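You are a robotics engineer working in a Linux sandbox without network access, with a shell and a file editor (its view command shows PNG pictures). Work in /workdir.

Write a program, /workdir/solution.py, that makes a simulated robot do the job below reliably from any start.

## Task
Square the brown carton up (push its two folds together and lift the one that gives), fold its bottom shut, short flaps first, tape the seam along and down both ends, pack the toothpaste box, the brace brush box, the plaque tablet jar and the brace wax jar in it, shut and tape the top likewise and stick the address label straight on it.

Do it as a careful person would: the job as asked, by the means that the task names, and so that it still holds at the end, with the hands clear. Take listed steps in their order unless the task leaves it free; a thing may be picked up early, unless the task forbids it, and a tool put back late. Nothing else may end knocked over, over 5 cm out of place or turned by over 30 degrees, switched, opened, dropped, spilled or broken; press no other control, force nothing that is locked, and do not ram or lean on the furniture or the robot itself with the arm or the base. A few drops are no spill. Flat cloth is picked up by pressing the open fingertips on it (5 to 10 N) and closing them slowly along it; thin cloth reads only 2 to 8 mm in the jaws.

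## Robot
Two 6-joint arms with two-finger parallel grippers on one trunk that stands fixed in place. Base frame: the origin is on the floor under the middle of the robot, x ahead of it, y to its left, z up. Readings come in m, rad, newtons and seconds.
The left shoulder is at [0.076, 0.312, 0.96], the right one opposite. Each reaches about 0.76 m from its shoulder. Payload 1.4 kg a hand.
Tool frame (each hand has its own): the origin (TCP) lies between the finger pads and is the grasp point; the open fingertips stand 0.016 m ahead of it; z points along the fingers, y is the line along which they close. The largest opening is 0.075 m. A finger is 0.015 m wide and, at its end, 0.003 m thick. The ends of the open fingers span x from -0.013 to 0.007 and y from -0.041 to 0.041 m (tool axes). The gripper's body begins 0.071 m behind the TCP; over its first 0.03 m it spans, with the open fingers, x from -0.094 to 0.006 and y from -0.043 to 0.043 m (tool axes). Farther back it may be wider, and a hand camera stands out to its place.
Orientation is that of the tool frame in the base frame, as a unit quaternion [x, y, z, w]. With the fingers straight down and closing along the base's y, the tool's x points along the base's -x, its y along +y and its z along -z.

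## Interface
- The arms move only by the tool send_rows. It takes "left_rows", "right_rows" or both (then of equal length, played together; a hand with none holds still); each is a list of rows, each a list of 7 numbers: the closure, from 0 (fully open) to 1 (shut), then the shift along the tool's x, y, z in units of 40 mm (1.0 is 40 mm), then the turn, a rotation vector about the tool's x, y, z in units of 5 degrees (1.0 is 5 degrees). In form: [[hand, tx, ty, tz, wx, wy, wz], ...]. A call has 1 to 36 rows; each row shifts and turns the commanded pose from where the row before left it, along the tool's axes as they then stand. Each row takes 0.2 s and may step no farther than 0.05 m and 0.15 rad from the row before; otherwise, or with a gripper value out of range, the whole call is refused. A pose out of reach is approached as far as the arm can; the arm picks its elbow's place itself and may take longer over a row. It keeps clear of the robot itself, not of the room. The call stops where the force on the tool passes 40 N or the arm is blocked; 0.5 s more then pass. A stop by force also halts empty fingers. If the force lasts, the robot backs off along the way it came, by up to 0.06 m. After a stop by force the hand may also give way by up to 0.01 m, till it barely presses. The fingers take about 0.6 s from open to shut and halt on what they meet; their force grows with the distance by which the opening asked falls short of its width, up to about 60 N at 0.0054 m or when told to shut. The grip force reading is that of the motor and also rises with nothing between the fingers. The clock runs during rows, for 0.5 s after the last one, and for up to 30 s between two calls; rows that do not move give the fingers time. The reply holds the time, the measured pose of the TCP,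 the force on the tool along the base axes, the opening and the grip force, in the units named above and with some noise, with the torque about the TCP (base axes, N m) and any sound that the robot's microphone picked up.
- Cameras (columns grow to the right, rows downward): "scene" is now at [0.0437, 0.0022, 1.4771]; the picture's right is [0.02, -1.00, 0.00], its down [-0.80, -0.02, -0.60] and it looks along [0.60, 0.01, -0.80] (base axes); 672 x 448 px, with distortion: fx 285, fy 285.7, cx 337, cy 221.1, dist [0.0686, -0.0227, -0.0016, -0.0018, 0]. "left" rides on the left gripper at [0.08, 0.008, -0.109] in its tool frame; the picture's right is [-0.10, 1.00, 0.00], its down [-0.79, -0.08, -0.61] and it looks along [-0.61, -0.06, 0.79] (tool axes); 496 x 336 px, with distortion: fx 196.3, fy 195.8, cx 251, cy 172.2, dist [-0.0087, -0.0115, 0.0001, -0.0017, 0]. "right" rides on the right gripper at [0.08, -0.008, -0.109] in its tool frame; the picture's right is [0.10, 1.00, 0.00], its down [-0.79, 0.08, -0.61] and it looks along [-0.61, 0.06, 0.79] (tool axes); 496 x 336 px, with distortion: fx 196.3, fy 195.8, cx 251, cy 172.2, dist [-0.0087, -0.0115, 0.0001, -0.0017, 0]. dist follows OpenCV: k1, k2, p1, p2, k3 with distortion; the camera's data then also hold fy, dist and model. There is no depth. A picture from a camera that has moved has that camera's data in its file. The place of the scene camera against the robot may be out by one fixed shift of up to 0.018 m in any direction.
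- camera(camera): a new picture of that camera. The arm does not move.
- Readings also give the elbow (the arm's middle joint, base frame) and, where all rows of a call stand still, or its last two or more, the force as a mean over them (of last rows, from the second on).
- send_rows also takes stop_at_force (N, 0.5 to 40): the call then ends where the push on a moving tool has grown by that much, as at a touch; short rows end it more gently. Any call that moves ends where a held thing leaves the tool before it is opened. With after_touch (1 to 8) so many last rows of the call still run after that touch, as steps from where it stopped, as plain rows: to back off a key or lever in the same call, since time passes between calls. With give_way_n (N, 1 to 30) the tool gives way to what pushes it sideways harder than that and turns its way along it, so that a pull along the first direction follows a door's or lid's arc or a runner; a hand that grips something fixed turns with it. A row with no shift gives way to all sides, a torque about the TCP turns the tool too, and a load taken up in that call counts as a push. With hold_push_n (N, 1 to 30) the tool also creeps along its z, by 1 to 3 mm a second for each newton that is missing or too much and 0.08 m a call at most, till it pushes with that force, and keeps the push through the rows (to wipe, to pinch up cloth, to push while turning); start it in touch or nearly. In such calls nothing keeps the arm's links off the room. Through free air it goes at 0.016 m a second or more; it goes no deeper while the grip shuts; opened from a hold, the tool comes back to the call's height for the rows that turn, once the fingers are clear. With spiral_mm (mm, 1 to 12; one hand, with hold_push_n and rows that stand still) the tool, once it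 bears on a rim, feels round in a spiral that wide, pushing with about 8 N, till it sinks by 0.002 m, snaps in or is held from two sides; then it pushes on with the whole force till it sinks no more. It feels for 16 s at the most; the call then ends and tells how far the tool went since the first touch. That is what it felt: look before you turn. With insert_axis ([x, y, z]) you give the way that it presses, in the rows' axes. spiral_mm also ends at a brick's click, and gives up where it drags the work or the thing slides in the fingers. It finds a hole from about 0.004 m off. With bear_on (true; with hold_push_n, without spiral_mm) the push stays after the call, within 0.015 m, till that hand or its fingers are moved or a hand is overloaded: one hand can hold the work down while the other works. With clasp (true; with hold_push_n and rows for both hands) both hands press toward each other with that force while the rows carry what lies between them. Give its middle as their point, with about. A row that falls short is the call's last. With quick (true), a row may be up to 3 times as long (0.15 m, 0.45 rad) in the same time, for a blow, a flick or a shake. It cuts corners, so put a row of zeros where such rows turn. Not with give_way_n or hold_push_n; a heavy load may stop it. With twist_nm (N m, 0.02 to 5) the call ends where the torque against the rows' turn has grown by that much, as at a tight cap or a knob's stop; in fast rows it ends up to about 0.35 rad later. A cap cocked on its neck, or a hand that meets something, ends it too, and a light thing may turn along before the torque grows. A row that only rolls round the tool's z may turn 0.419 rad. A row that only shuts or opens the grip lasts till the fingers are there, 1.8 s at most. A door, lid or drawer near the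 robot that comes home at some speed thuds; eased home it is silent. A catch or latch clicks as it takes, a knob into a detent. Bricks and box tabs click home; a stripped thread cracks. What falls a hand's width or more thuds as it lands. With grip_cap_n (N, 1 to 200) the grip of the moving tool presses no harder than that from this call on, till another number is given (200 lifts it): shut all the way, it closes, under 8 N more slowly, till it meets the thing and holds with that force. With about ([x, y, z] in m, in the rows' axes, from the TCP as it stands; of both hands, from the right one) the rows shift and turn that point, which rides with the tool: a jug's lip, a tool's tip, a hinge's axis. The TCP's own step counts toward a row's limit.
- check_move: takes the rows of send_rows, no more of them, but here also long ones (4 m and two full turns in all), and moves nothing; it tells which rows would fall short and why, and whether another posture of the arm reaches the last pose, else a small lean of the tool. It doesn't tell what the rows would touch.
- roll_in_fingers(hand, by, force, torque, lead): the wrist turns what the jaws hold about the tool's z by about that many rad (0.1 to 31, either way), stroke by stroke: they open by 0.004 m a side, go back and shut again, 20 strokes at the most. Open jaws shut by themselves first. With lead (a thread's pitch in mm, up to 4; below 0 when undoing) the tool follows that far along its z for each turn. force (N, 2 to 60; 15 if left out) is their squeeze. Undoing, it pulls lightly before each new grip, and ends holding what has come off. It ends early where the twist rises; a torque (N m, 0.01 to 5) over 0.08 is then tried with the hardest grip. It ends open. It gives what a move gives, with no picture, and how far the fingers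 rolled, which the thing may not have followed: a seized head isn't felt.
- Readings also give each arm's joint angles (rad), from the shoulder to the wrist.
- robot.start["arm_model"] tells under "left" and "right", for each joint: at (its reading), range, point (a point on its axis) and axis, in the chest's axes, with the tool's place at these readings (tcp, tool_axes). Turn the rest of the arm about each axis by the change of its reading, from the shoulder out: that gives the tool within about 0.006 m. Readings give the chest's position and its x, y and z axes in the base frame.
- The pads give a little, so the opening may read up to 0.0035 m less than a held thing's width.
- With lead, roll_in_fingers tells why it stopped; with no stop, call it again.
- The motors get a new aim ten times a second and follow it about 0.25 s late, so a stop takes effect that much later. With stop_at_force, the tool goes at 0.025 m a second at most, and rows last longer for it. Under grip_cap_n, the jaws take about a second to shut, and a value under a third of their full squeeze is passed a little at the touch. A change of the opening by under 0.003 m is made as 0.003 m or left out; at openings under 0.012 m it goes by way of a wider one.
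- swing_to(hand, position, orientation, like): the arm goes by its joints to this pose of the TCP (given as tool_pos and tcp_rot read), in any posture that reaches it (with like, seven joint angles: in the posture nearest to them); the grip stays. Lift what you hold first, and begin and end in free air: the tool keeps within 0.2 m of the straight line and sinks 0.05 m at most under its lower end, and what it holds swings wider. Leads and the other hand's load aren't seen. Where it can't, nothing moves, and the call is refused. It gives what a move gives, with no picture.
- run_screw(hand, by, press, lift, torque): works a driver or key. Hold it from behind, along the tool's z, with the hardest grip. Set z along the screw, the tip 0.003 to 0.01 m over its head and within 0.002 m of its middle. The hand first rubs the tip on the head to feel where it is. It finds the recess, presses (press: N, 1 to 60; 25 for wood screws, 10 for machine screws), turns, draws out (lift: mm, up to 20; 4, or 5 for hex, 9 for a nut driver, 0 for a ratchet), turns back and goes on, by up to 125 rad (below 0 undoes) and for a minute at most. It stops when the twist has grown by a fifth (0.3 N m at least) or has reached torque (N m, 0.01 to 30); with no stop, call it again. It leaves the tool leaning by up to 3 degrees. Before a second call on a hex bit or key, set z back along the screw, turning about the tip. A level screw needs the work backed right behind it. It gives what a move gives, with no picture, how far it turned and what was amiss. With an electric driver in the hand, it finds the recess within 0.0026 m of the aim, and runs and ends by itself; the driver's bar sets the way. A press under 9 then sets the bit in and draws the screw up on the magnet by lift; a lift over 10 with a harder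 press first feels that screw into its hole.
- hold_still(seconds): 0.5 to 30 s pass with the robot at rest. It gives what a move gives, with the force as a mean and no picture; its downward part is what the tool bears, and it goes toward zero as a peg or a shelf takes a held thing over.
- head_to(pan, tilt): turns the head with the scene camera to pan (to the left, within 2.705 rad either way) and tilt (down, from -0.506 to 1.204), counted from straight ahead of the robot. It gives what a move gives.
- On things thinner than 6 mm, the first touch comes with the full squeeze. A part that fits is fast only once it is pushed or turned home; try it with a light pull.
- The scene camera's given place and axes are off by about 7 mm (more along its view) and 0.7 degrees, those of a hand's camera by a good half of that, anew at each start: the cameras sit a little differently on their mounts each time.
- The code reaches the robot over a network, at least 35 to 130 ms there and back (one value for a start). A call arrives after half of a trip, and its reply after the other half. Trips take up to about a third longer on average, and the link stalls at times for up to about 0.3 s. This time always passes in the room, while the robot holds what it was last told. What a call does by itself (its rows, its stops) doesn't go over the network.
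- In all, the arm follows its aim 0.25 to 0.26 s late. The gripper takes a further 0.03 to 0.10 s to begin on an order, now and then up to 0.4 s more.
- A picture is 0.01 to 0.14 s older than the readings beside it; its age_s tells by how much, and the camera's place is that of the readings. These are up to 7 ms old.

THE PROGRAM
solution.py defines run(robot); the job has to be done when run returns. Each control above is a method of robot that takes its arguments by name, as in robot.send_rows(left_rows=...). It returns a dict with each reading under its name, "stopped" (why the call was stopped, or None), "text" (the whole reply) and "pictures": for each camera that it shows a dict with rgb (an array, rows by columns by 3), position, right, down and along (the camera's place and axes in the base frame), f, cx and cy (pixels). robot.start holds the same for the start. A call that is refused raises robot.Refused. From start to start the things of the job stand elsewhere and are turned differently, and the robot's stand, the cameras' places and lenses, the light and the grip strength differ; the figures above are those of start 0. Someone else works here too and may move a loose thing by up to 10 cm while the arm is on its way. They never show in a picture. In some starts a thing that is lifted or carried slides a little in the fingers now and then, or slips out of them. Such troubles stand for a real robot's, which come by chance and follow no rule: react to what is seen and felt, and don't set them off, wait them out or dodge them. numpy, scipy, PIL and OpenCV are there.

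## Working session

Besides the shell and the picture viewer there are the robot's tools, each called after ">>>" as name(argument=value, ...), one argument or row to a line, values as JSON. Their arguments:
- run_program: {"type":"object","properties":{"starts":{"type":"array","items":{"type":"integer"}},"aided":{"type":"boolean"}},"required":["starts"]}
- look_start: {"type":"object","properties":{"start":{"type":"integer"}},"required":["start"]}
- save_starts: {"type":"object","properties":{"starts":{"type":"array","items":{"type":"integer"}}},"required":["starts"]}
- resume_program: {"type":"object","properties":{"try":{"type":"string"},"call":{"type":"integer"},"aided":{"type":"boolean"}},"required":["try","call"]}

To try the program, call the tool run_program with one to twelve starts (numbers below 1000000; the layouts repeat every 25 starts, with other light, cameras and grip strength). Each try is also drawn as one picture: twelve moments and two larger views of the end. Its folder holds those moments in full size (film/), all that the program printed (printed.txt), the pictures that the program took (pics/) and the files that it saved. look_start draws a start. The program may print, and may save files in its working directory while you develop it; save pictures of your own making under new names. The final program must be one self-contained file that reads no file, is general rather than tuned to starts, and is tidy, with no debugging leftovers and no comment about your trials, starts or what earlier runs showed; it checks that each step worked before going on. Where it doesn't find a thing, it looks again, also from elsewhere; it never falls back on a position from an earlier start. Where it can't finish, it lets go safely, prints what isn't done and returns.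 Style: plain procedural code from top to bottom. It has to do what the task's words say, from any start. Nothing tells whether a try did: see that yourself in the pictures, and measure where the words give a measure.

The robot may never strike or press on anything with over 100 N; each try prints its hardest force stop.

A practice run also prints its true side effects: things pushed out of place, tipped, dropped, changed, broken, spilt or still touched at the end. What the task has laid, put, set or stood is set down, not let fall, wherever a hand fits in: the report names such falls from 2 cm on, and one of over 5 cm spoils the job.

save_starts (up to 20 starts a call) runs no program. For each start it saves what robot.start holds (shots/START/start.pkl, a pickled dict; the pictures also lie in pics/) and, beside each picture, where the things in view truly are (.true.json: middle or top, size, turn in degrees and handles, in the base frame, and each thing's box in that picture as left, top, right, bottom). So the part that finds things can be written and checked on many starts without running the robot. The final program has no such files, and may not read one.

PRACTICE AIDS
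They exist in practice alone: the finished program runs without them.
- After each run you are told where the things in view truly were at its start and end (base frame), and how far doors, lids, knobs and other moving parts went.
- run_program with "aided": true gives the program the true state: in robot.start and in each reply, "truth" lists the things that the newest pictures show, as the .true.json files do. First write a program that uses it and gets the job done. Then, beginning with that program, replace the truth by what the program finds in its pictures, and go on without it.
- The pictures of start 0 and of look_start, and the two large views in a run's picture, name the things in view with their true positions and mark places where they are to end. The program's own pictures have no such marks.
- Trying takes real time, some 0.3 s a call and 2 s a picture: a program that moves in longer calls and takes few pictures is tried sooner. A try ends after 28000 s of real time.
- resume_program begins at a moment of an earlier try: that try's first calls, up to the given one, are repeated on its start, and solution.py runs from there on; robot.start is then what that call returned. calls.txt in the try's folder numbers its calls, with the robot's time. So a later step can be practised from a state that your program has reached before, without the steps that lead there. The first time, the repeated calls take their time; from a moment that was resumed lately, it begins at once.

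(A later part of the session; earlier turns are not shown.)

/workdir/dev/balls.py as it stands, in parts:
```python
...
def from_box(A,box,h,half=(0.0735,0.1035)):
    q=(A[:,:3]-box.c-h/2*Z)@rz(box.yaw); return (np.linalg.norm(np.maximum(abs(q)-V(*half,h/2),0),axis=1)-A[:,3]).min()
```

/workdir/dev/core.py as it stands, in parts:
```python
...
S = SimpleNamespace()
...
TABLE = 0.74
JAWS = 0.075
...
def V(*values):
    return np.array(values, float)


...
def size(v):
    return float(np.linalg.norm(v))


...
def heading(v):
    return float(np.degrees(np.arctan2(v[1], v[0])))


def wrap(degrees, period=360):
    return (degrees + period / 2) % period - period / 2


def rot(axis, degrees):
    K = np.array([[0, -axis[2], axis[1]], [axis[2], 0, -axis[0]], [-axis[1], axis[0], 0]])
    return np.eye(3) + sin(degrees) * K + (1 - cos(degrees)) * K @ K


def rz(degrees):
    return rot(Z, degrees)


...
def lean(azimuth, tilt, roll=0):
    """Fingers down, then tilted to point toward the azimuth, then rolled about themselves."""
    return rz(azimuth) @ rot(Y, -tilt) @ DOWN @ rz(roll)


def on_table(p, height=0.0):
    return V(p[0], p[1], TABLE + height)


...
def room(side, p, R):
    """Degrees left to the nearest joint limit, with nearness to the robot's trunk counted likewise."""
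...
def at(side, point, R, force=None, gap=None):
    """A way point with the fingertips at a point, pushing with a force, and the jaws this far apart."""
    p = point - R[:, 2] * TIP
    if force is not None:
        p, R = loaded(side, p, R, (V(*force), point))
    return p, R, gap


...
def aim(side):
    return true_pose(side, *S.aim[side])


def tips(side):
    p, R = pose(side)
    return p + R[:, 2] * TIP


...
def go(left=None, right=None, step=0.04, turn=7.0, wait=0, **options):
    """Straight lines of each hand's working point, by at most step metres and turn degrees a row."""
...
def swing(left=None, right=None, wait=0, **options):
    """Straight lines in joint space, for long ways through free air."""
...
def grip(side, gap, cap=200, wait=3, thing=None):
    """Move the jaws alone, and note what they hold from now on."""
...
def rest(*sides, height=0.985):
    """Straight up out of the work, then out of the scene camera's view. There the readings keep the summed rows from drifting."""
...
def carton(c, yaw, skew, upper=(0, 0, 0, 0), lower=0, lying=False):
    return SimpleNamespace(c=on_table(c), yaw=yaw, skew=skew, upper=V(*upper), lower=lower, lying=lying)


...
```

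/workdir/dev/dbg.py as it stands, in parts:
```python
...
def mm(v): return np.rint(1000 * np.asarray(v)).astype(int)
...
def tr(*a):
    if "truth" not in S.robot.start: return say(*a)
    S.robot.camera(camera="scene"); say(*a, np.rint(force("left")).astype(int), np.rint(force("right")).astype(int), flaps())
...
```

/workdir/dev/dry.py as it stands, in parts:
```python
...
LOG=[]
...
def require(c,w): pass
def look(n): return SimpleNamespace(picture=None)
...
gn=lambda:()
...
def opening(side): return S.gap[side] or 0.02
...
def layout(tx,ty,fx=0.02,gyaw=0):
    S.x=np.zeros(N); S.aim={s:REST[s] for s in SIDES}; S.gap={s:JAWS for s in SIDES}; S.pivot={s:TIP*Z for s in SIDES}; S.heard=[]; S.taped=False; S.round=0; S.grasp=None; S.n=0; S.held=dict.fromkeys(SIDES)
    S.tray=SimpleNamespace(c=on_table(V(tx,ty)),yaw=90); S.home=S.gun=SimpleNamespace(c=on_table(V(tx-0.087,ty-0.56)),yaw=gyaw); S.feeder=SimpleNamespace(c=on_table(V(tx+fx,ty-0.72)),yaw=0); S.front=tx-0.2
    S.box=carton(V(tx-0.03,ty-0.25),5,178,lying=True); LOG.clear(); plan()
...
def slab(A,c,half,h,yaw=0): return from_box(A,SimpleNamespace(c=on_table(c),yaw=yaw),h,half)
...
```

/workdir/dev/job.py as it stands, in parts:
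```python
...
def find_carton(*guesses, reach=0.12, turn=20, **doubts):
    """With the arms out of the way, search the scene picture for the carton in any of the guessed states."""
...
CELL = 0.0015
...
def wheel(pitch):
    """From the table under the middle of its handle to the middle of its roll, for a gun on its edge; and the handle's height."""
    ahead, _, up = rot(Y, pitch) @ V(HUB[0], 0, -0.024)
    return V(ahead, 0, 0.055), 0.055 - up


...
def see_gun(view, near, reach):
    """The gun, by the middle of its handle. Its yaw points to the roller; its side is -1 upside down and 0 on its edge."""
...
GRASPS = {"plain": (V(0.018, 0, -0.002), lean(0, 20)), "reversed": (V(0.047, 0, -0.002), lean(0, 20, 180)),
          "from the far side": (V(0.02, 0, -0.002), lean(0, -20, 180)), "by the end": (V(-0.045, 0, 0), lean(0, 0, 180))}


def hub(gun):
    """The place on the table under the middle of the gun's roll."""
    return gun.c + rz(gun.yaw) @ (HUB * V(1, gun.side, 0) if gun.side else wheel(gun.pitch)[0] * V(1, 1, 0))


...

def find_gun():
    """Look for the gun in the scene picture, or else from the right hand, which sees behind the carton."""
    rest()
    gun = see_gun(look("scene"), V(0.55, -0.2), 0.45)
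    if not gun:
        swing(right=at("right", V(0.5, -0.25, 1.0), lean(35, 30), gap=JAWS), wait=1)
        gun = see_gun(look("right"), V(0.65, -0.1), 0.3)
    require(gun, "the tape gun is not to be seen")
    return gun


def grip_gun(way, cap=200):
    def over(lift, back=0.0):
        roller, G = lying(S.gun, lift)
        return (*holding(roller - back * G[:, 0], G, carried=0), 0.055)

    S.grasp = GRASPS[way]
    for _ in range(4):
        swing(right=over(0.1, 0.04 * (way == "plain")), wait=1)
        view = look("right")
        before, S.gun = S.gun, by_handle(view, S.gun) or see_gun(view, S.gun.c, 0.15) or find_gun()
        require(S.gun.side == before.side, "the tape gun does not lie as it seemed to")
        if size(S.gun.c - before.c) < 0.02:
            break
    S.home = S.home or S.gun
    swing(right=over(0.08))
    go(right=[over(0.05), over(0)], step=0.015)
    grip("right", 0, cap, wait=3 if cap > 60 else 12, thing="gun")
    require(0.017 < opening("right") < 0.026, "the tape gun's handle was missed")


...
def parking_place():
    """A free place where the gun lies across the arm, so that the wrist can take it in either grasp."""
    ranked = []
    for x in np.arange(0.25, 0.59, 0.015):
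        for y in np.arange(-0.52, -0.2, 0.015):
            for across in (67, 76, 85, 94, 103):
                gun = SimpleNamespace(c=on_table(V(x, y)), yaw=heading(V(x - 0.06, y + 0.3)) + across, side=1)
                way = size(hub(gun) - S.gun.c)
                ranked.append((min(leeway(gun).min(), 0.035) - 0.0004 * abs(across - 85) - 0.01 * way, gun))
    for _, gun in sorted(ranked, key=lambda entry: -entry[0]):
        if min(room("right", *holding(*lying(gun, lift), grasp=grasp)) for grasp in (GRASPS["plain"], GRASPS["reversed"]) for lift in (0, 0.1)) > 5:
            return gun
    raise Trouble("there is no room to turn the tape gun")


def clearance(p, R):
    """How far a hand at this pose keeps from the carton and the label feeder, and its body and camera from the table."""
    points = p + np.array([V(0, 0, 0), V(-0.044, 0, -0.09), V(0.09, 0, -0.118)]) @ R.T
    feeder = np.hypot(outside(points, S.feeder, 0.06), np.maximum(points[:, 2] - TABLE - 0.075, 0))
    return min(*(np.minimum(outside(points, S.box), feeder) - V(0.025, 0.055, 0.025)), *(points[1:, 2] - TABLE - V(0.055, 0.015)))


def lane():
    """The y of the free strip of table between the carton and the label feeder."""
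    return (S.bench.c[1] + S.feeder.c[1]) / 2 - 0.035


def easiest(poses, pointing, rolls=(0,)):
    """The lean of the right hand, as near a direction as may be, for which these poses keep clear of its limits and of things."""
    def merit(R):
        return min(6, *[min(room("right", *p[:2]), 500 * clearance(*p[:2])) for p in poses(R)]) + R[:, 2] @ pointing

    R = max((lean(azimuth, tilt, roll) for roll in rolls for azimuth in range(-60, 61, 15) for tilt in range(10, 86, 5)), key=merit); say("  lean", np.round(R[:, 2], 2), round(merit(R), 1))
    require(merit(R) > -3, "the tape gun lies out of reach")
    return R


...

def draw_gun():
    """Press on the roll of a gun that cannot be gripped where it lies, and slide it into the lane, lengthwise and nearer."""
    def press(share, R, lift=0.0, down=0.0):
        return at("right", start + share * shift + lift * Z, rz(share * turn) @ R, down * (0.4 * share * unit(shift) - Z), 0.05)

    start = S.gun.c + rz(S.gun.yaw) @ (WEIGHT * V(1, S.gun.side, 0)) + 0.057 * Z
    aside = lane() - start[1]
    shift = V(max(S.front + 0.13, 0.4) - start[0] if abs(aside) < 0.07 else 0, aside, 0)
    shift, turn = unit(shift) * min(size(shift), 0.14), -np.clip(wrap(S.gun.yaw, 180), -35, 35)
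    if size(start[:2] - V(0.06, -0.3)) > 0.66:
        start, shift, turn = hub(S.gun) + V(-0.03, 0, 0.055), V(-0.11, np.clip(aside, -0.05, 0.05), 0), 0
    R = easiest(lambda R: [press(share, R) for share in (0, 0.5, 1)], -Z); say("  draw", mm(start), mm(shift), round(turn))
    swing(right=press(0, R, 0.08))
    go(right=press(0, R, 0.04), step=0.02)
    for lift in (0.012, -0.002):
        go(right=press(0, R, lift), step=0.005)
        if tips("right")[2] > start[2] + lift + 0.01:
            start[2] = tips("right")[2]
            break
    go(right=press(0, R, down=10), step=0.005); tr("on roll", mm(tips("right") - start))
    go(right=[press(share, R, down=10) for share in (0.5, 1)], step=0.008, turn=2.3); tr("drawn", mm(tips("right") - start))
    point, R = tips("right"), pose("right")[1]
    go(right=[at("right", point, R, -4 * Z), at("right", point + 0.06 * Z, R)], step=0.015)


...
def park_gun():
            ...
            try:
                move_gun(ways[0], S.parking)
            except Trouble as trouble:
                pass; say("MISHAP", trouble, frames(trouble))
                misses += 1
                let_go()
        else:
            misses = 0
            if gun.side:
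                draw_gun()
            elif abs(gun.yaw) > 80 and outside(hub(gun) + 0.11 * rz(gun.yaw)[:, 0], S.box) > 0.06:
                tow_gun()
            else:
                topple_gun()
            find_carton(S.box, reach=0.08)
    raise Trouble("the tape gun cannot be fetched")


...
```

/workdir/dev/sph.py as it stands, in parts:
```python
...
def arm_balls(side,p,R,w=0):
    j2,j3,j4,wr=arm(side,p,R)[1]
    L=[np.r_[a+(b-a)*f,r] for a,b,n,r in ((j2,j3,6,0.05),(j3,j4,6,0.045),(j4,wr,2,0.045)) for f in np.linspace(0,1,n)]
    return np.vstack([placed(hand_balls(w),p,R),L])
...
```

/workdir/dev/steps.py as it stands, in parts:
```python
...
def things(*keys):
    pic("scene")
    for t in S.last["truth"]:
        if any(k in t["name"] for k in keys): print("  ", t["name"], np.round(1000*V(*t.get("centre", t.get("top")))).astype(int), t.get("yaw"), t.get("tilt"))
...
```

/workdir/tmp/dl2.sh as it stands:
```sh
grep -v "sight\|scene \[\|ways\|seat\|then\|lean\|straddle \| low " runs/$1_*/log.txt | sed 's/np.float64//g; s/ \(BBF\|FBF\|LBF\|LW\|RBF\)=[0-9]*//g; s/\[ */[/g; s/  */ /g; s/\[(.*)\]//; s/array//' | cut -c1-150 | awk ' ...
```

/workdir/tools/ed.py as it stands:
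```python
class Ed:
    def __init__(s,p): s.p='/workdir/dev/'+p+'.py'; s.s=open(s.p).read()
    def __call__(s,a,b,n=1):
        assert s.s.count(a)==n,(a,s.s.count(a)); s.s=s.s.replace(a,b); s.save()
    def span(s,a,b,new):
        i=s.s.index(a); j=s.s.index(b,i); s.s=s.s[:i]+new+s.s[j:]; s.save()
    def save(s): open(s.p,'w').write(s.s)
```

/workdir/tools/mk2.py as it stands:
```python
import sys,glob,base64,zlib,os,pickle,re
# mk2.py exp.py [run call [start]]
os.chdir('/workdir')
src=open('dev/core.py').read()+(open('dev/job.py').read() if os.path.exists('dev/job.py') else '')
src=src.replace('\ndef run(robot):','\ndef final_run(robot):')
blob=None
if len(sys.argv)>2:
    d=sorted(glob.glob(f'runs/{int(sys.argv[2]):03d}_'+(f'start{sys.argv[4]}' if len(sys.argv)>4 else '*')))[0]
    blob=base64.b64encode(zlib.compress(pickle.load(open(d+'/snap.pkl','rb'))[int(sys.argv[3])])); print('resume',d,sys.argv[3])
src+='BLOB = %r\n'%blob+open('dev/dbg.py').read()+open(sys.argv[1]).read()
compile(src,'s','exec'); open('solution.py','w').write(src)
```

```bash
cd /workdir && bash tmp/dl2.sh 129 140
```

```text
[205] gun scene (([332, -414]), 48, 1, 0) 
[214] !! heard: thud
[219] DROPPED near 0.6 
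[220] gun scene (([879, -272]), 150, 0, -21) 
[220] tow [772 -211 740] [0.77 0. -0.64] 1.0
[223] pinched [669 -157 786] 18.6 37
[224] towed [523 -287 804] 18.6 37
[229] gun scene (([730, -423]), 141, 0, -21) 
[229] tow [635 -346 740] [0.41 -0.41 -0.82] 1.0
[232] pinched [541 -269 771] 0.0 0
[233] towed [514 -285 795] 0.0 0
[238] gun scene (([613, -524]), 84, 0, -21) 
[238] tow [626 -402 740] [0.54 -0.54 -0.64] 1.0
[241] pinched [633 -291 785] 18.6 38
[243] towed [517 -290 795] 18.6 37
[248] gun scene (([681, -466]), 126, 0, -21) 
[248] tow [608 -366 740] [0.41 -0.41 -0.82] 1.0
[251] pinched [537 -272 772] 0.0 0
[252] towed [514 -286 793] 0.0 0
[257] gun scene (([550, -394]), 63, 0, 48) 
[257] topple [579 -337 740] [-0.89 0.45 0. ] -0.145 -0.01
[260] toppled [539 -316 868] 0.0 41
[264] gun scene (([608, -445]), 129, 0, -21) 
[264] tow [531 -350 740] [0.41 -0.41 -0.82] 1.0
[267] pinched [469 -266 797] 27.7 34
[268] towed [534 -302 819] 21.7 40
[273] gun scene (([708, -502]), 126, 0, -21) 
[273] tow [635 -402 740] [0.41 -0.41 -0.82] 1.0
[276] pinched [579 -314 796] 18.6 37
[277] towed [519 -291 797] 18.2 36
[282] gun scene (([739, -389]), 141, 0, -21) 
[282] tow [644 -312 740] [0.41 -0.41 -0.82] 1.0
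[285] pinched [551 -236 774] 0.0 0
[286] towed [516 -285 794] 0.0 0
[291] gun scene (([645, -490]), 93, 0, -21) 
[291] tow [638 -368 740] [0.56 -0.32 -0.77] 1.0
[294] pinched [638 -265 796] 18.6 38
[296] towed [516 -288 795] 18.2 37
[301] gun scene (([701, -450]), 132, 0, -21) 
[301] tow [619 -359 740] [0.41 -0.41 -0.82] 1.0
[304] pinched [537 -270 772] 0.8 0
[305] towed [515 -285 794] 0.8 0
[310] gun scene (([604, -524]), 90, 0, -21) 
[310] tow [604 -402 740] [0.45 -0.45 -0.77] 1.0
[313] pinched [605 -296 792] 18.6 37
[315] towed [517 -291 797] 18.2 36
[320] gun scene (([710, -445]), 135, 0, -21) 
[320] tow [623 -359 740] [0.41 -0.41 -0.82] 1.0
[323] pinched [538 -277 774] 0.0 0
[324] towed [514 -288 794] 0.0 0
[328] MISHAP the tape gun cannot be fetched park_gun:1084
[335] MARK again [444 16] yaw 50.9 skew 92.0 [49 90 53 92] err 
[336] gun scene (([577, -402]), 63, 0, 48) 
[336] topple [606 -346 740] [-0.89 0.45 0. ] -0.186 -0.01
[339] toppled [560 -330 864] 0.0 37
[343] gun scene (([624, -459]), 114, 0, -3) 
[343] tow [574 -346 740] [0.32 -0.56 -0.77] 1.0
[346] pinched [533 -249 801] 23.6 37
[348] towed [532 -301 817] 21.3 38
[353] gun scene (([690, -506]), 123, 0, -21) 
[353] tow [623 -403 740] [0.41 -0.41 -0.82] 1.0
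[356] pinched [564 -311 787] 19.0 37
[357] towed [513 -290 792] 17.5 46
[362] gun scene (([712, -412]), 132, 0, -21) 
[362] tow [630 -320 740] [0.41 -0.41 -0.82] 1.0
[365] pinched [549 -233 774] 0.4 0
[366] towed [515 -286 794] 0.4 0
[371] gun scene (([572, -353]), 63, 0, 48) 
[371] topple [601 -296 740] [-0.89 0.45 0. ] -0.179 -0.01
[374] toppled [556 -274 862] 0.0 41
[378] gun scene (([572, -409]), 93, 0, -3) 
[378] tow [565 -286 740] [0.43 -0.25 -0.87] 1.0
[381] pinched [558 -194 795] 22.4 36
[383] towed [518 -285 795] 18.6 36
[388] gun scene (([687, -459]), 126, 0, -21) 
[388] tow [615 -360 740] [0.41 -0.41 -0.82] 1.0
[391] pinched [544 -264 770] 0.0 0
[392] towed [515 -285 793] 0.0 0
[397] gun scene (([579, -471]), 81, 0, -3) 
[397] tow [598 -349 740] [0.5 -0.29 -0.82] 1.0
[400] pinched [603 -266 792] 21.3 35
[402] towed [517 -288 794] 17.9 32
[407] gun scene (([654, -484]), 123, 0, -21) 
[407] tow [587 -381 740] [0.29 -0.5 -0.82] 1.0
[410] pinched [523 -282 770] 0.0 0
[412] towed [516 -286 793] 0.0 0
[417] gun scene (([564, -443]), 75, 0, 25) 
[417] topple [589 -346 740] [-0.97 0.26 0. ] -0.12 -0.046
[420] toppled [539 -334 862] 0.0 38
[424] gun scene (([433, -290]), -21, 0, 48) 
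[424] topple [493 -313 740] [-0.36 -0.93 -0. ] -0.089 -0.131
[427] toppled [473 -350 864] 0.0 39
[431] gun scene (([532, -414]), 81, 0, 48) 
[431] tow [542 -351 740] [0.35 -0.35 -0.87] 1.0
[434] pinched [559 -234 778] 0.0 0
[436] towed [515 -280 797] 0.0 0
[447] MARK again [443 16] yaw 50.5 skew 92.0 [49 90 53 92] err 
[448] gun scene (([411, -299]), -24, 0, 48) 
[448] topple [469 -325 740] [-0.41 -0.91 -0. ] -0.057 -0.121
[451] toppled [447 -363 862] 0.0 34
[458] toppled [448 -362 863] 0.0 34
[462] gun scene (([526, -425]), 99, 0, 48) 
[462] tow [516 -362 740] [0.25 -0.43 -0.87] 1.0
[465] pinched [498 -242 774] 0.4 1
[467] towed [514 -285 792] 0.4 0
[472] gun scene (([523, -434]), 81, 0, 48) 
[472] tow [533 -371 740] [0.29 -0.5 -0.82] 1.0
[475] pinched [550 -251 772] 0.0 40
[477] towed [515 -286 792] 0.0 41
[482] gun scene (([519, -429]), 81, 0, 48) 
[482] tow [528 -366 740] [0.29 -0.5 -0.82] 1.0
[485] pinched [545 -248 775] 0.4 0
[487] towed [515 -287 793] 0.4 0
[492] gun scene (([514, -429]), 78, 0, 48) 
[492] topple [527 -367 740] [-0.98 0.21 0. ] -0.153 -0.01
[495] toppled [479 -360 863] 0.0 34
[499] gun scene (([334, -452]), 63, -1, 0) 
[505] raised [329 -471 1013] 22.0 14
[506] hangs [332 -455 1052] 22.0 14
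[508] turned [426 -285 1066] 21.7 52
[512] laid [355 -287 767] 22.0 12
[516] gun scene (([426, -276]), -9, 1, 0) 
[529] gun scene (([332, -418]), 48, 1, 0) 
[530] PARKED 
[550] DROPPED near 0.75 
[551] gun scene (([764, -452]), 159, -1, 0) 
[551] draw [665 -397 797] [0 115 0] 21
[556] on roll [-3 -2 0]
[557] drawn [-4 113 0]
[561] gun scene (([663, -441]), 96, -1, 0) 
[561] draw [672 -338 797] [-136 32 0] 35
[566] on roll [0 2 0]
[567] drawn [-139 37 0]
[571] gun scene (([595, -394]), 132, -1, 0) 
[573] gun right (([589, -386]), 126, -1, 0) [(0.88), (1.31), (1.0), 0]
[587] gun scene (([338, -412]), 54, -1, 0) 
[593] raised [321 -426 1013] 22.0 14
[594] hangs [329 -414 1050] 22.0 13
[596] turned [425 -283 1065] 21.7 52
[600] laid [355 -284 766] 22.0 12
```

```bash
cd /workdir; bash tmp/dl2.sh 129 250 | tail -n +141; cat tmp/crop.py; ls runs/129_start21/pics | head -30
```

```text
[604] gun scene (([431, -276]), -9, 1, 0) 
[638] DROPPED near 0.7 
[639] gun scene (([845, -358]), 150, 0, -21) 
[639] tow [739 -296 740] [0.62 -0.17 -0.77] 1.0
[642] pinched [648 -243 791] 17.9 36
[643] towed [517 -287 795] 17.9 36
[648] gun scene (([728, -409]), 138, 0, -21) 
[648] tow [637 -327 740] [0.41 -0.41 -0.82] 1.0
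[651] pinched [569 -260 807] 21.7 33
[652] towed [531 -298 812] 21.3 30
[657] gun scene (([568, -425]), 117, 0, -21) 
[659] gun right (([643, -346]), 81, -1, 0) [(0.75), (0.94), (0.86), 0]
[659] MISHAP the tape gun is not to be seen park_gun:1060 find_gun:849
[668] MARK again [417 40] yaw 43.3 skew 92.0 [49 90 54 91] err 
[669] gun scene (([645, -376]), -165, -1, 0) 
[681] gun scene (([572, -430]), 120, 0, -21) 
[692] MARK again [417 40] yaw 43.3 skew 92.0 [49 90 53 91] err 
[695] NATURAL the tape gun is not to be seen drops:2133 drop_test:2126 park_gun:1060 find_gun:849
[709] MARK again [417 40] yaw 43.3 skew 92.0 [49 89 53 91] err 
[712] gun right (([643, -346]), 81, -1, 0) [(0.62), (0.94), (0.86), 0]
[721] MARK again [417 40] yaw 43.3 skew 91.9 [49 90 54 91] err 
[722] gun scene (([645, -373]), -162, -1, 0) 
[736] gun right (([643, -346]), 84, -1, 0) [(0.75), (0.94), (0.86), 0]
[736] FAILED Trouble('the tape gun is not to be seen') ['main:2153', 'drops:2134', 'attempt:1962', 'park_gun:1060', 'find_gun:849', 'require:30']
exec(open('/workdir/dev/o.py').read())
run,start=map(int,sys.argv[1:3]); ns=list(map(int,sys.argv[3:])); D=[d for d in pics(run,start) if d['n'] in ns]
montage([d['P']['rgb'][20:290,270:600] if d['name']=='scene' else cv2.resize(d['P']['rgb'],(330,224)) for d in D],'/workdir/tmp/m.png',min(len(D),3),1.4,[str(d['n']) for d in D])
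243_scene.json
243_scene.png
244_scene.json
244_scene.png
246_right.json
246_right.png
256_scene.json
256_scene.png
259_scene.json
259_scene.png
260_scene.json
260_scene.png
269_scene.json
269_scene.png
270_scene.json
270_scene.png
279_scene.json
279_scene.png
280_scene.json
280_scene.png
290_scene.json
290_scene.png
291_scene.json
291_scene.png
300_scene.json
300_scene.png
301_scene.json
301_scene.png
307_scene.json
307_scene.png
```

```bash
cd /workdir && python3 tmp/crop.py 129 21 260 270 280 290 300 307 && ls runs/129_start21/pics | grep png | tail -42 | tr '\n' ' '
```

```text
692_scene.png 700_scene.png 701_scene.png 703_right.png 706_scene.png 707_scene.png 709_left.png 711_right.png 713_scene.png 715_right.png 718_scene.png 719_scene.png 721_left.png 723_right.png 725_scene.png 727_right.png 730_scene.png 731_scene.png 733_left.png 735_right.png 737_scene.png 739_right.png 742_scene.png 744_right.png 747_scene.png 748_scene.png 750_left.png 752_right.png 754_scene.png 756_right.png 759_scene.png 760_scene.png 762_left.png 764_right.png 766_scene.png 768_right.png 771_scene.png 772_scene.png 774_left.png 776_right.png 778_scene.png 780_right.png 
```

View /workdir/tmp/m.png

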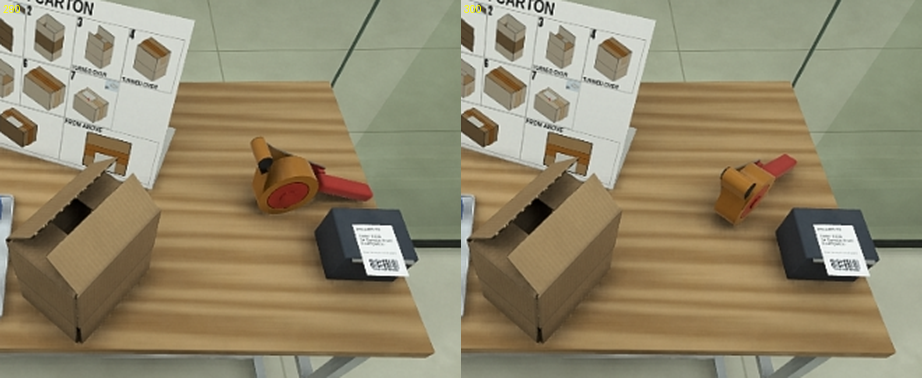

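```bash
cd /workdir && python3 tmp/crop.py 129 21 692 701 703 713 715 778
```

```text
(no output)
```

View /workdir/tmp/m.png

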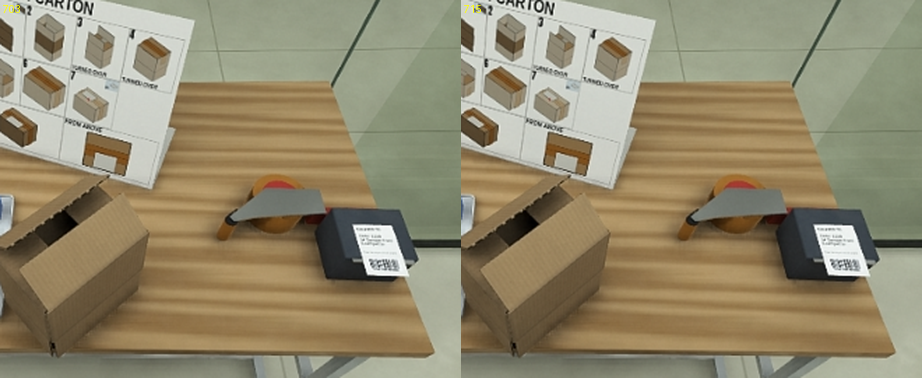

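```bash
cd /workdir && cp dev/job.py tmp/job_before_tip.py && python3 - <<'E'
import re
s=open('dev/job.py').read()
a=s.index('def easiest('); b=s.index('def draw_gun(')
new='''def easiest(poses, pointing, leans=()):
    """The lean of the right hand, as near a direction as may be, for which these poses keep clear of its limits and of things."""
    def merit(R):
        return min(6, *[min(room("right", *p[:2]), 500 * clearance(*p[:2])) for p in poses(R)]) + R[:, 2] @ pointing

    R = max(leans or [lean(azimuth, tilt) for azimuth in range(-60, 61, 15) for tilt in range(10, 86, 5)], key=merit); say("  lean", np.round(R[:, 2], 2), round(merit(R), 1))
    require(merit(R) > -3, "the tape gun lies out of reach")
    return R


def back_off():
    """Open the right hand and draw it out along its fingers, then up."""
    grip("right", JAWS)
    p, R = aim("right")
    go(right=[(p - 0.05 * R[:, 2], R), (p - 0.05 * R[:, 2] + 0.08 * Z, R)], step=0.015)


def tow_gun():
    """Pinch the roller of a gun that stands on its edge far off, wherever on its arc it is, and tow the gun into the lane."""
    def arc(R):
        R = R @ rz(wrap(heading(G[:, 1] @ R), 180))
        stages = (0.085, 0.195, JAWS), (0.085, 0.145, JAWS), (0.108, 0.085, JAWS), (0.112, 0.005, JAWS), (0.112, 0.005, 0.036)
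        return [at("right", hub(S.gun) + G @ V(ahead, 0, up + gap / 2 * abs(R[2, 1])), R, gap=gap) for ahead, up, gap in stages]

    G = rz(S.gun.yaw)
    leans = [lean(azimuth, tilt, roll) for azimuth in range(-60, 61, 15) for tilt in range(10, 86, 5) for roll in (90, -90)]
    above, *down = arc(easiest(arc, -2 * G[:, 0] - 3 * Z, leans)); say("  tow", mm(hub(S.gun)), np.round(above[1][:, 2], 2), np.sign(above[1][:, 0] @ G[:, 1]))
    swing(right=above)
    go(right=down, step=0.01)
    grip("right", 0, 40, wait=6); tr("pinched", *gn())
    R = lean(0, 25, -90 * np.sign(above[1][:, 0] @ G[:, 1]))
    go(right=[at("right", on_table(V(S.front + ahead, lane()), up), R) for ahead, up in ((0.23, 0.04), (0.12, 0.07))], step=0.012, turn=3); tr("towed", *gn())
    back_off()


def topple_gun():
    """Grip a gun that stands on its edge by its roll or its raised handle, carry it into the lane and tip it over there."""
    def way(R):
        upright = lean(0, heading([-R[2, 2], R[:, 2] @ G[:, 0]]))
        edge, arm = on_table(V(S.front + 0.2, lane() + 0.025)), (top - foot) @ G + 0.028 * Y
        return ([at("right", top - back * R[:, 2], R, gap=JAWS) for back in (0.08, 0)] + [at("right", top + 0.09 * Z, R, 4 * Z)]
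                + [at("right", edge + rot(X, angle) @ arm + lift * Z, rot(X, angle) @ upright, load * Z)
                   for angle, lift, load in ((0, 0.09, 4), (0, 0.008, 4), (25, 0.006, 2), (50, 0.004, 0))])

    gun, foot = S.gun, hub(S.gun)
    colour, top = ("red", gun.c + (wheel(gun.pitch)[1] - 0.018) * Z) if gun.pitch > 10 else ("orange", foot + 0.082 * Z)
    G = rz(gun.yaw if abs(gun.yaw - heading(top - SHOULDER)) < 105 else gun.yaw + 180)
    R = easiest(way, -3 * Z, [G @ rot(X, aslant) @ lean(0, tilt) for aslant in range(-16, 17, 8) for tilt in range(-40, 41, 5)]); say("  topple", mm(top))
    swing(right=way(R)[0], wait=1)
    across = np.arange(-0.055, 0.055, CELL)[:, None] * G[:, 1]
    seen = coloured(look("right"), colour, top + across); say("  across", mm(seen.sum() * CELL), seen.any() and mm(across[seen].mean(0) @ G[:, 1]), *gn())
    if seen.any():
        top, foot = top + across[seen].mean(0), foot + across[seen].mean(0)
        go(right=way(R)[:2], step=0.01); tr("astride", mm(tips("right") - top))
        grip("right", 0); tr("gripped", *gn())
        if opening("right") > 0.015:
            go(right=way(R)[2:], step=0.015, turn=5); tr("toppled", *gn())
        back_off()


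'''
s=s[:a]+new+s[b:]
old=s[s.index('            if gun.side:\n                draw_gun()'):s.index('            find_carton(S.box, reach=0.08)\n    raise')]
s=s.replace(old,'''            if gun.side:
                draw_gun()
            elif abs(gun.yaw) > 70 and size(hub(gun) - SHOULDER) > 0.56:
                tow_gun()
            else:
                topple_gun()
''')
s=s.replace('if size(start[:2] - V(0.06, -0.3)) > 0.66:','if size(on_table(start) - SHOULDER) > 0.66:')
s=s.replace('yaw=heading(V(x - 0.06, y + 0.3)) + across','yaw=heading(V(x, y, 0) - SHOULDER) + across')
s=s.replace('''"by the end": (V(-0.045, 0, 0), lean(0, 0, 180))}
''','''"by the end": (V(-0.045, 0, 0), lean(0, 0, 180))}
SHOULDER = V(0.06, -0.3, TABLE)
''')
old=s[s.index('def find_gun'):s.index('def grip_gun')]
s=s.replace(old,'''def find_gun():
    """Look for the gun in the scene picture, or else from the right hand, which sees behind the feeder and the carton."""
    rest()
    gun = see_gun(look("scene"), V(0.55, -0.2), 0.45)
    for point, azimuth in ((S.feeder.c + V(0.06, 0.03, 0.24), 0), (V(0.5, -0.25, 1.0), 35)):
        if not gun:
            swing(right=at("right", point, lean(azimuth, 30), gap=JAWS), wait=1)
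            gun = see_gun(look("right"), point + 0.2 * rz(azimuth)[:, 0], 0.3)
    require(gun, "the tape gun is not to be seen")
    return gun


''')
open('dev/job.py','w').write(s)
E
cat > tmp/t2.py <<'E'
exec(open('/workdir/dev/dry.py').read())
def coloured(v,c,p): return np.ones(len(p),bool)
LOADS[0]=False
for t in ((0.41,0.22),(0.53,0.33)):
  for f,h,yaw,pitch in ((tow_gun,(.77,-.21),150,-21),(tow_gun,(.63,-.35),85,-21),(topple_gun,(.53,-.27),155,-21),(topple_gun,(.58,-.3),63,48),(topple_gun,(.6,-.25),90,-21),(topple_gun,(.47,-.25),-21,48),(topple_gun,(.7,-.25),20,-21),(topple_gun,(.35,-.25),-60,-21),(topple_gun,(.55,-.25),170,48)):
    say=lambda *a:None
    layout(*t)
    S.box=carton(S.bench.c,54,90,upper=(50,90,50,90))
    S.gun=SimpleNamespace(c=on_table(h),yaw=yaw,side=0,pitch=pitch); S.gun.c=2*S.gun.c-hub(S.gun); rest(); 
    say=lambda *a:print(*a[1:],end=' ') if 'lean' in a[0] else None
    f()
    calls={}
    for e in LOG:
        A=arm_balls('right',*e.aim['right'],e.gap['right'])
        d=calls.setdefault(e.call,[9,9,999,9])
        d[0]=min(d[0],(A[12:,2]-A[12:,3]).min()-TABLE); d[1]=min(d[1],slab(A,S.feeder.c,(0.06,0.06),0.076)); d[2]=min(d[2],room('right',*e.aim['right'])-e.dev['right'][1]); d[3]=min(d[3],from_box(A,S.box,0.2))
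    m=np.array(list(calls.values())); print(t,f.__name__,h,yaw,pitch,np.round(m.min(0)*[1000,1000,1,1000]),m.argmin(0))
E
python3 tmp/t2.py
```

```text
[ 0.68  0.18 -0.71] 9.1 (0.41, 0.22) tow_gun (0.77, -0.21) 150 -21 [ 51.  77.  10. -23.] [1 3 0 1]
[ 0.56 -0.32 -0.77] 8.8 (0.41, 0.22) tow_gun (0.63, -0.35) 85 -21 [42. 74.  9.  3.] [2 3 0 3]
[ 0.14  0.09 -0.99] 9.0 (0.41, 0.22) topple_gun (0.53, -0.27) 155 -21 [99. 12. -2. 51.] [3 4 5 3]
[ 0.28 -0.05 -0.96] 8.9 (0.41, 0.22) topple_gun (0.58, -0.3) 63 48 [139.  22. -12.  97.] [3 4 5 3]
[ 0.28 -0.   -0.96] 8.9 (0.41, 0.22) topple_gun (0.6, -0.25) 90 -21 [98. 12. -6. 15.] [3 5 5 1]
[ 0.08 -0.03 -1.  ] 9.0 (0.41, 0.22) topple_gun (0.47, -0.25) -21 48 [139.  22. -12.  39.] [3 4 5 1]
[ 0.68  0.02 -0.74] 8.2 (0.41, 0.22) topple_gun (0.7, -0.25) 20 -21 [83. 11. 10. 64.] [3 5 3 3]
[ 0.  0. -1.] 9.0 (0.41, 0.22) topple_gun (0.35, -0.25) -60 -21 [98. 12. -6. 49.] [3 5 5 3]
[ 0.51  0.03 -0.86] 8.6 (0.41, 0.22) topple_gun (0.55, -0.25) 170 48 [134.  20.  11.  75.] [3 4 0 3]
[ 0.79 -0.21 -0.57] 9.3 (0.53, 0.33) tow_gun (0.77, -0.21) 150 -21 [ 33.  60.  11. -41.] [2 3 0 1]
[ 0.56 -0.32 -0.77] 8.8 (0.53, 0.33) tow_gun (0.63, -0.35) 85 -21 [42. 40.  9. 21.] [2 3 0 3]
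[ 0.23 -0.11 -0.97] 8.9 (0.53, 0.33) topple_gun (0.53, -0.27) 155 -21 [98. -5. 10. 20.] [3 4 0 3]
[ 0.32  0.03 -0.95] 8.8 (0.53, 0.33) topple_gun (0.58, -0.3) 63 48 [138.  20.   0.  44.] [3 4 5 3]
[ 0.27  0.26 -0.93] 8.8 (0.53, 0.33) topple_gun (0.6, -0.25) 90 -21 [98. -5.  9. 20.] [3 4 0 3]
[ 0.16 -0.06 -0.98] 9.0 (0.53, 0.33) topple_gun (0.47, -0.25) -21 48 [138.  20.  -0.  44.] [4 4 5 3]
[ 0.68  0.02 -0.74] 8.2 (0.53, 0.33) topple_gun (0.7, -0.25) 20 -21 [83. -4. 10. 19.] [4 4 3 3]
[ 0.13 -0.22 -0.97] 8.9 (0.53, 0.33) topple_gun (0.35, -0.25) -60 -21 [98. -5. 11. 20.] [3 4 0 3]
[ 0.53  0.15 -0.83] 8.5 (0.53, 0.33) topple_gun (0.55, -0.25) 170 48 [133.  12.  10.  54.] [4 4 3 3]
```

```bash
cd /workdir && python3 - <<'E'
import sys; sys.path.insert(0,'tools')
from ed import Ed
e=Ed('job')
e('on_table(V(S.front + 0.2, lane() + 0.025))','on_table(V(max(S.front + 0.15, 0.47), lane() + 0.03))')
e('(25, 0.006, 2), (50, 0.004, 0)','(25, 0.006, 2), (46, 0.004, 0)')
e('''    points = p + np.array([V(0, 0, 0), V(-0.044, 0, -0.09), V(0.09, 0, -0.118)]) @ R.T
''','''    points = p + np.array([V(0, 0, 0), V(-0.044, 0, -0.09), V(0.09, 0, -0.118), V(-0.044, 0, -0.18)]) @ R.T
''')
e('- V(0.025, 0.055, 0.025)), *(points[1:, 2] - TABLE - V(0.055, 0.015)))','- V(0.025, 0.055, 0.025, 0.06)), *(points[1:3, 2] - TABLE - V(0.055, 0.015)))')
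E
python3 tmp/t2.py; python3 tools/mk2.py dev/eg.py 110 204 21
```

```text
[ 0.61  0.35 -0.71] 8.8 (0.41, 0.22) tow_gun (0.77, -0.21) 150 -21 [37. 74.  6. -7.] [2 3 0 3]
[ 0.55 -0.15 -0.82] 8.7 (0.41, 0.22) tow_gun (0.63, -0.35) 85 -21 [44. 71. 10. 24.] [2 3 0 3]
[ 0.14  0.09 -0.99] 9.0 (0.41, 0.22) topple_gun (0.53, -0.27) 155 -21 [108.  29.  -3.  44.] [3 5 5 3]
[ 0.28 -0.05 -0.96] 8.9 (0.41, 0.22) topple_gun (0.58, -0.3) 63 48 [151.  34. -10.  67.] [3 4 5 3]
[ 0.27  0.09 -0.96] 8.9 (0.41, 0.22) topple_gun (0.6, -0.25) 90 -21 [108.  29.  -3.  26.] [3 5 5 1]
[ 0.08 -0.03 -1.  ] 9.0 (0.41, 0.22) topple_gun (0.47, -0.25) -21 48 [151.  34. -10.  39.] [3 4 5 1]
[ 0.68  0.02 -0.74] 8.2 (0.41, 0.22) topple_gun (0.7, -0.25) 20 -21 [88. 27. 10. 52.] [3 5 3 3]
[ 0.  0. -1.] 9.0 (0.41, 0.22) topple_gun (0.35, -0.25) -60 -21 [108.  29.  -8.  45.] [3 5 5 3]
[ 0.51  0.03 -0.86] 8.6 (0.41, 0.22) topple_gun (0.55, -0.25) 170 48 [146.  44.  11.  56.] [3 4 0 3]
[ 0.61  0.35 -0.71] 8.8 (0.53, 0.33) tow_gun (0.77, -0.21) 150 -21 [37. 20.  6. 18.] [2 3 0 3]
[ 0.56 -0.32 -0.77] 8.8 (0.53, 0.33) tow_gun (0.63, -0.35) 85 -21 [42. 40.  9. 21.] [2 3 0 3]
[ 0.38 -0.18 -0.91] 8.7 (0.53, 0.33) topple_gun (0.53, -0.27) 155 -21 [105.   8.  12.  15.] [3 4 0 3]
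[ 0.28 -0.05 -0.96] 8.9 (0.53, 0.33) topple_gun (0.58, -0.3) 63 48 [151.  55.  -1.  48.] [3 4 5 3]
[ 0.25  0.42 -0.87] 8.6 (0.53, 0.33) topple_gun (0.6, -0.25) 90 -21 [105.   9.   9.  15.] [3 4 0 3]
[ 0.08 -0.03 -1.  ] 9.0 (0.53, 0.33) topple_gun (0.47, -0.25) -21 48 [151.  55.  -1.  47.] [3 4 5 3]
[ 0.68  0.02 -0.74] 8.2 (0.53, 0.33) topple_gun (0.7, -0.25) 20 -21 [88. 17. 10. 27.] [3 4 3 3]
[ 0.21 -0.37 -0.91] 8.7 (0.53, 0.33) topple_gun (0.35, -0.25) -60 -21 [105.   8.  11.  15.] [3 4 0 3]
[ 0.56 -0.1  -0.82] 6.5 (0.53, 0.33) topple_gun (0.55, -0.25) 170 48 [142.  23.  11.  31.] [3 4 0 3]
resume runs/110_start21 204
```

>>> resume_program(
  try="110_start21",
  call=204,
  aided=true,
)

```text
start 21: the program ran to its end; ended at 985 s after 304 calls; force stops 0; side effects: none; picture: runs/130_start21/film.png
truly, at the start (base frame, m): brown carton middle [0.479, -0.009, 0.742], turned -76.0 degrees; toothpaste box middle [0.607, 0.251, 0.759], turned -89.0 degrees; brown carton inside top [0.436, -0.02, 0.813], turned -76.0 degrees; brace brush box middle [0.524, 0.25, 0.755], turned -89.0 degrees; plaque tablet jar middle [0.428, 0.288, 0.764], turned -89.0 degrees; brace wax jar middle [0.43, 0.21, 0.76], turned -89.0 degrees; address label middle [0.476, -0.485, 0.815], turned -92.0 degrees; folded teal t-shirt middle [0.494, 0.482, 0.792], turned -90.0 degrees; folded teal t-shirt middle [0.495, 0.483, 0.771], turned -89.0 degrees; brown carton back bottom flap middle [0.43, -0.166, 0.751], turned to 0.0 degrees (shut 90.0, open 0.0); folded teal t-shirt middle [0.499, 0.476, 0.75], turned -91.0 degrees; brown carton front bottom flap middle [0.395, -0.031, 0.742], turned to 0.0 degrees (shut 90.0, open 0.0); brown carton left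 bottom flap middle [0.392, -0.001, 0.748], turned to 0.0 degrees (shut 90.0, open 0.0); brown carton back wall middle [0.513, -0.145, 0.751], turned to 178.0 degrees (shut 90.0, open 0.0); brown carton left wall middle [0.471, 0.02, 0.748], turned to 2.0 degrees (shut 90.0, open 0.0); brown carton back top flap middle [0.597, -0.124, 0.751], turned to 0.0 degrees (shut 90.0, open 0.0)
truly, at the end (base frame, m): brown carton middle [0.362, -0.003, 0.861], turned -46.0 degrees; toothpaste box middle [0.607, 0.251, 0.759], turned -89.0 degrees; brown carton inside top [0.414, 0.046, 0.906], turned -46.0 degrees; brace brush box middle [0.524, 0.25, 0.755], turned -89.0 degrees; plaque tablet jar middle [0.428, 0.288, 0.764], turned -89.0 degrees; brace wax jar middle [0.43, 0.21, 0.76], turned -89.0 degrees; address label middle [0.476, -0.485, 0.815], turned -92.0 degrees; red tape gun middle [0.382, -0.339, 0.769], turned 53.0 degrees; folded teal t-shirt middle [0.494, 0.482, 0.792], turned -90.0 degrees; folded teal t-shirt middle [0.495, 0.483, 0.771], turned -89.0 degrees; label feeder middle [0.507, -0.486, 0.777], turned -92.0 degrees; folded teal t-shirt middle [0.499, 0.476, 0.75], turned -91.0 degrees; brown carton left wall middle [0.346, 0.118, 0.861], turned to 87.2 degrees (shut 90.0, open 0.0); brown carton left bottom flap middle [0.37, 0.091, 0.907], turned to 91.3 degrees (shut 90.0, open 0.0); brown carton left top flap middle [0.346, 0.118, 0.779], turned to 0.1 degrees (shut 90.0, open 0.0); white goods tray middle [0.509, 0.249, 0.745], turned -89.0 degrees
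truly, parts that move: brown carton back bottom flap turns from 90 (shut) to 0 (open) degrees: 0 at the start, 0 to 48.8 on the way, 48.6 at the end; brown carton front bottom flap turns from 90 (shut) to 0 (open) degrees: 0 at the start, 0 to 53.2 on the way, 53 at the end; brown carton left bottom flap turns from 90 (shut) to 0 (open) degrees: 0 at the start, 0 to 91.3 on the way, 91.3 at the end; brown carton back wall turns from 90 (shut) to 0 (open) degrees: 178 at the start, 92.8 to 178 on the way, 92.8 at the end; brown carton left wall turns from 90 (shut) to 0 (open) degrees: 2 at the start, 2 to 87.2 on the way, 87.2 at the end; brown carton back top flap turns from 90 (shut) to 0 (open) degrees: 0 at the start, 0 to 1 on the way, 1 at the end; brown carton front top flap turns from 90 (shut) to 0 (open) degrees: -1 at the start, -1 to -0.9 on the way, -0.9 at the end; brown carton right wall turns from 90 (shut) to 0 (open) degrees: 87.2 at the start, 87.2 to 87.2 on the way, 87.2 at the end
```

```bash
cd /workdir && bash tmp/dl2.sh 130 90 | grep -v "raised\|hangs\|turned \|laid\|on roll"
```

```text
[205] gun scene (([332, -414]), 48, 1, 0) 
[214] !! heard: thud
[219] DROPPED near 0.6 [580 -207 941] 121.0 90 [0.787, 1.096] [567 -198 1035] |[430 -57 861] -34 90
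[220] gun scene (([919, -326]), 159, 0, -21) 
[220] tow [805 -282 740] [0.68 -0.18 -0.71] -1.0
[224] pinched [698 -238 787] 18.2 39 [810 -282 814] 158.0 90 [0.709, 0.918] [888 -313 858] [0 0 0] [0 1 3] |[430 -57 861] -34 90
[226] towed [408 -280 822] 18.2 38 [529 -285 800] 178.0 86 [0.715, 0.885] [624 -288 804] [0 0 -1] [2 0 -1] |[430 -57 861] -34 90
[231] gun scene (([626, -304]), -180, 0, -21) 
[231] topple [504 -304 822]
[233] across 58 13 [492 -303 920] 74.9 0 [542 -293 789] 178.0 90 [0.676, 0.903] [635 -296 772]
[235] astride [0 1 3] [0 0 1] [1 0 0] |[430 -57 861] -34 90
[237] gripped [503 -291 840] 54.0 52 [542 -293 789] 178.0 90 [0.676, 0.903] [635 -296 772] [0 0 0] [1 -1 2] |[430 -57 861] -34 90
[239] toppled [465 -304 829] 54.0 53 [506 -269 791] -166.0 135 [0.687, 0.896] [600 -259 776] [0 -1 0] [-3 2 0] |[430 -57 861] -34 90
[244] gun scene (([582, -308]), -168, -1, 0) 
[246] gun right (([584, -317]), -174, -1, 0) [(0.88), (1.31), (1.0), 0]
[248] gun scene (([586, -312]), -171, -1, 0) 
[260] gun scene (([330, -416]), 51, -1, 0) 
[282] gun scene (([429, -276]), -9, 1, 0) 
[295] gun scene (([333, -418]), 48, 1, 0) 
[296] PARKED [382 -340 769] 53.0 0 [0.74, 0.798] [340 -426 769] |[430 -57 861] -34 90
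[316] DROPPED near 0.75 [583 -207 941] 128.0 90 [0.787, 1.095] [569 -198 1035] |[362 -3 861] -46 90
[317] gun scene (([793, -412]), -162, -1, 0) 
[317] draw [682 -431 797] [0 140 0] -18
[325] drawn [-6 141 0] [0 0 -1] [-4 -4 10] |[362 -3 861] -46 90
[329] gun scene (([694, -448]), 111, -1, 0) 
[329] draw [678 -346 797] [-136 35 0] 35
[337] drawn [-139 39 0] [0 0 0] [4 0 11] |[362 -3 861] -46 90
[341] gun scene (([618, -384]), 144, -1, 0) 
[341] draw [536 -306 797] [-108 24 0] 35
[349] drawn [-126 23 -2] [0 0 0] [5 -1 10] |[362 -3 861] -46 90
[353] gun scene (([525, -317]), 171, -1, 0) 
[355] gun right (([519, -323]), 165, -1, 0) [(0.88), (1.31), (1.0), 0]
[369] gun scene (([336, -405]), 54, -1, 0) 
[391] gun scene (([429, -276]), -6, 1, 0) 
[404] gun scene (([334, -418]), 48, 1, 0) 
[405] PARKED [383 -339 769] 53.0 0 [0.74, 0.798] [340 -425 769] |[362 -3 861] -46 90
[425] DROPPED near 0.7 [482 -183 940] 86.0 90 [0.786, 1.094] [470 -171 1034] |[362 -3 861] -46 90
[426] gun scene (([703, -407]), 159, -1, 0) 
[426] draw [604 -352 797] [0 70 0] 21
[434] drawn [-12 71 -1] [0 0 0] [0 -2 10] |[362 -3 861] -46 90
[438] gun scene (([640, -430]), 117, -1, 0) 
[438] draw [616 -341 797] [-133 43 0] 35
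[446] drawn [-140 44 -1] [1 0 0] [2 -1 9] |[362 -3 861] -46 90
[450] gun scene (([550, -358]), 150, -1, 0) 
[452] gun right (([544, -361]), 144, -1, 0) [(0.88), (1.31), (1.0), 0]
[466] gun scene (([330, -412]), 51, -1, 0) 
[501] gun scene (([333, -416]), 48, 1, 0) 
[502] PARKED [382 -339 769] 53.0 0 [0.74, 0.798] [339 -424 769] |[362 -3 861] -46 90
```

```bash
cd /workdir; (cat dev/drop.py; printf 'def main():\n    S.home.side = 1\n    drops(("near",0.3),("out",0.9),("back",0.1),("near",0.55),("near",0.45),("out",0.75),("near",0.05))\n') > dev/eg.py; python3 tools/mk2.py dev/eg.py 110 204 21
```

```text
resume runs/110_start21 204
```

>>> resume_program(
  try="110_start21",
  call=204,
)

```text
start 21: the program ran to its end; ended at 1558 s after 554 calls; force stops 0; side effects: none; picture: runs/131_start21/film.png
truly, at the start (base frame, m): brown carton middle [0.479, -0.009, 0.742], turned -76.0 degrees; toothpaste box middle [0.607, 0.251, 0.759], turned -89.0 degrees; brown carton inside top [0.436, -0.02, 0.813], turned -76.0 degrees; brace brush box middle [0.524, 0.25, 0.755], turned -89.0 degrees; plaque tablet jar middle [0.428, 0.288, 0.764], turned -89.0 degrees; brace wax jar middle [0.43, 0.21, 0.76], turned -89.0 degrees; address label middle [0.476, -0.485, 0.815], turned -92.0 degrees; folded teal t-shirt middle [0.494, 0.482, 0.792], turned -90.0 degrees; folded teal t-shirt middle [0.495, 0.483, 0.771], turned -89.0 degrees; brown carton back bottom flap middle [0.43, -0.166, 0.751], turned to 0.0 degrees (shut 90.0, open 0.0); folded teal t-shirt middle [0.499, 0.476, 0.75], turned -91.0 degrees; brown carton front bottom flap middle [0.395, -0.031, 0.742], turned to 0.0 degrees (shut 90.0, open 0.0); brown carton left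 bottom flap middle [0.392, -0.001, 0.748], turned to 0.0 degrees (shut 90.0, open 0.0); brown carton back wall middle [0.513, -0.145, 0.751], turned to 178.0 degrees (shut 90.0, open 0.0); brown carton left wall middle [0.471, 0.02, 0.748], turned to 2.0 degrees (shut 90.0, open 0.0); brown carton back top flap middle [0.597, -0.124, 0.751], turned to 0.0 degrees (shut 90.0, open 0.0)
truly, at the end (base frame, m): brown carton middle [0.388, 0.001, 0.861], turned -53.0 degrees; toothpaste box middle [0.607, 0.251, 0.759], turned -89.0 degrees; brown carton inside top [0.445, 0.044, 0.906], turned -53.0 degrees; brace brush box middle [0.524, 0.25, 0.755], turned -89.0 degrees; plaque tablet jar middle [0.428, 0.288, 0.764], turned -89.0 degrees; brace wax jar middle [0.43, 0.21, 0.76], turned -89.0 degrees; address label middle [0.476, -0.485, 0.815], turned -92.0 degrees; red tape gun middle [0.382, -0.339, 0.769], turned 53.0 degrees; folded teal t-shirt middle [0.494, 0.482, 0.792], turned -90.0 degrees; folded teal t-shirt middle [0.495, 0.483, 0.771], turned -89.0 degrees; label feeder middle [0.508, -0.487, 0.777], turned -92.0 degrees; folded teal t-shirt middle [0.499, 0.476, 0.75], turned -91.0 degrees; brown carton left wall middle [0.386, 0.123, 0.861], turned to 87.2 degrees (shut 90.0, open 0.0); brown carton left bottom flap middle [0.406, 0.093, 0.907], turned to 91.3 degrees (shut 90.0, open 0.0); white goods tray middle [0.509, 0.249, 0.745], turned -89.0 degrees; brown carton left top flap middle [0.386, 0.123, 0.779], turned to 0.0 degrees (shut 90.0, open 0.0)
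truly, parts that move: brown carton back bottom flap turns from 90 (shut) to 0 (open) degrees: 0 at the start, 0 to 48.8 on the way, 48.6 at the end; brown carton front bottom flap turns from 90 (shut) to 0 (open) degrees: 0 at the start, 0 to 53.2 on the way, 52.9 at the end; brown carton left bottom flap turns from 90 (shut) to 0 (open) degrees: 0 at the start, 0 to 91.3 on the way, 91.3 at the end; brown carton back wall turns from 90 (shut) to 0 (open) degrees: 178 at the start, 92.8 to 178 on the way, 92.8 at the end; brown carton left wall turns from 90 (shut) to 0 (open) degrees: 2 at the start, 2 to 87.2 on the way, 87.2 at the end; brown carton back top flap turns from 90 (shut) to 0 (open) degrees: 0 at the start, 0 to 1 on the way, 0.9 at the end; brown carton front top flap turns from 90 (shut) to 0 (open) degrees: -1 at the start, -1 to -0.3 on the way, -0.3 at the end; brown carton right wall turns from 90 (shut) to 0 (open) degrees: 87.2 at the start, 87.2 to 87.2 on the way, 87.2 at the end
```

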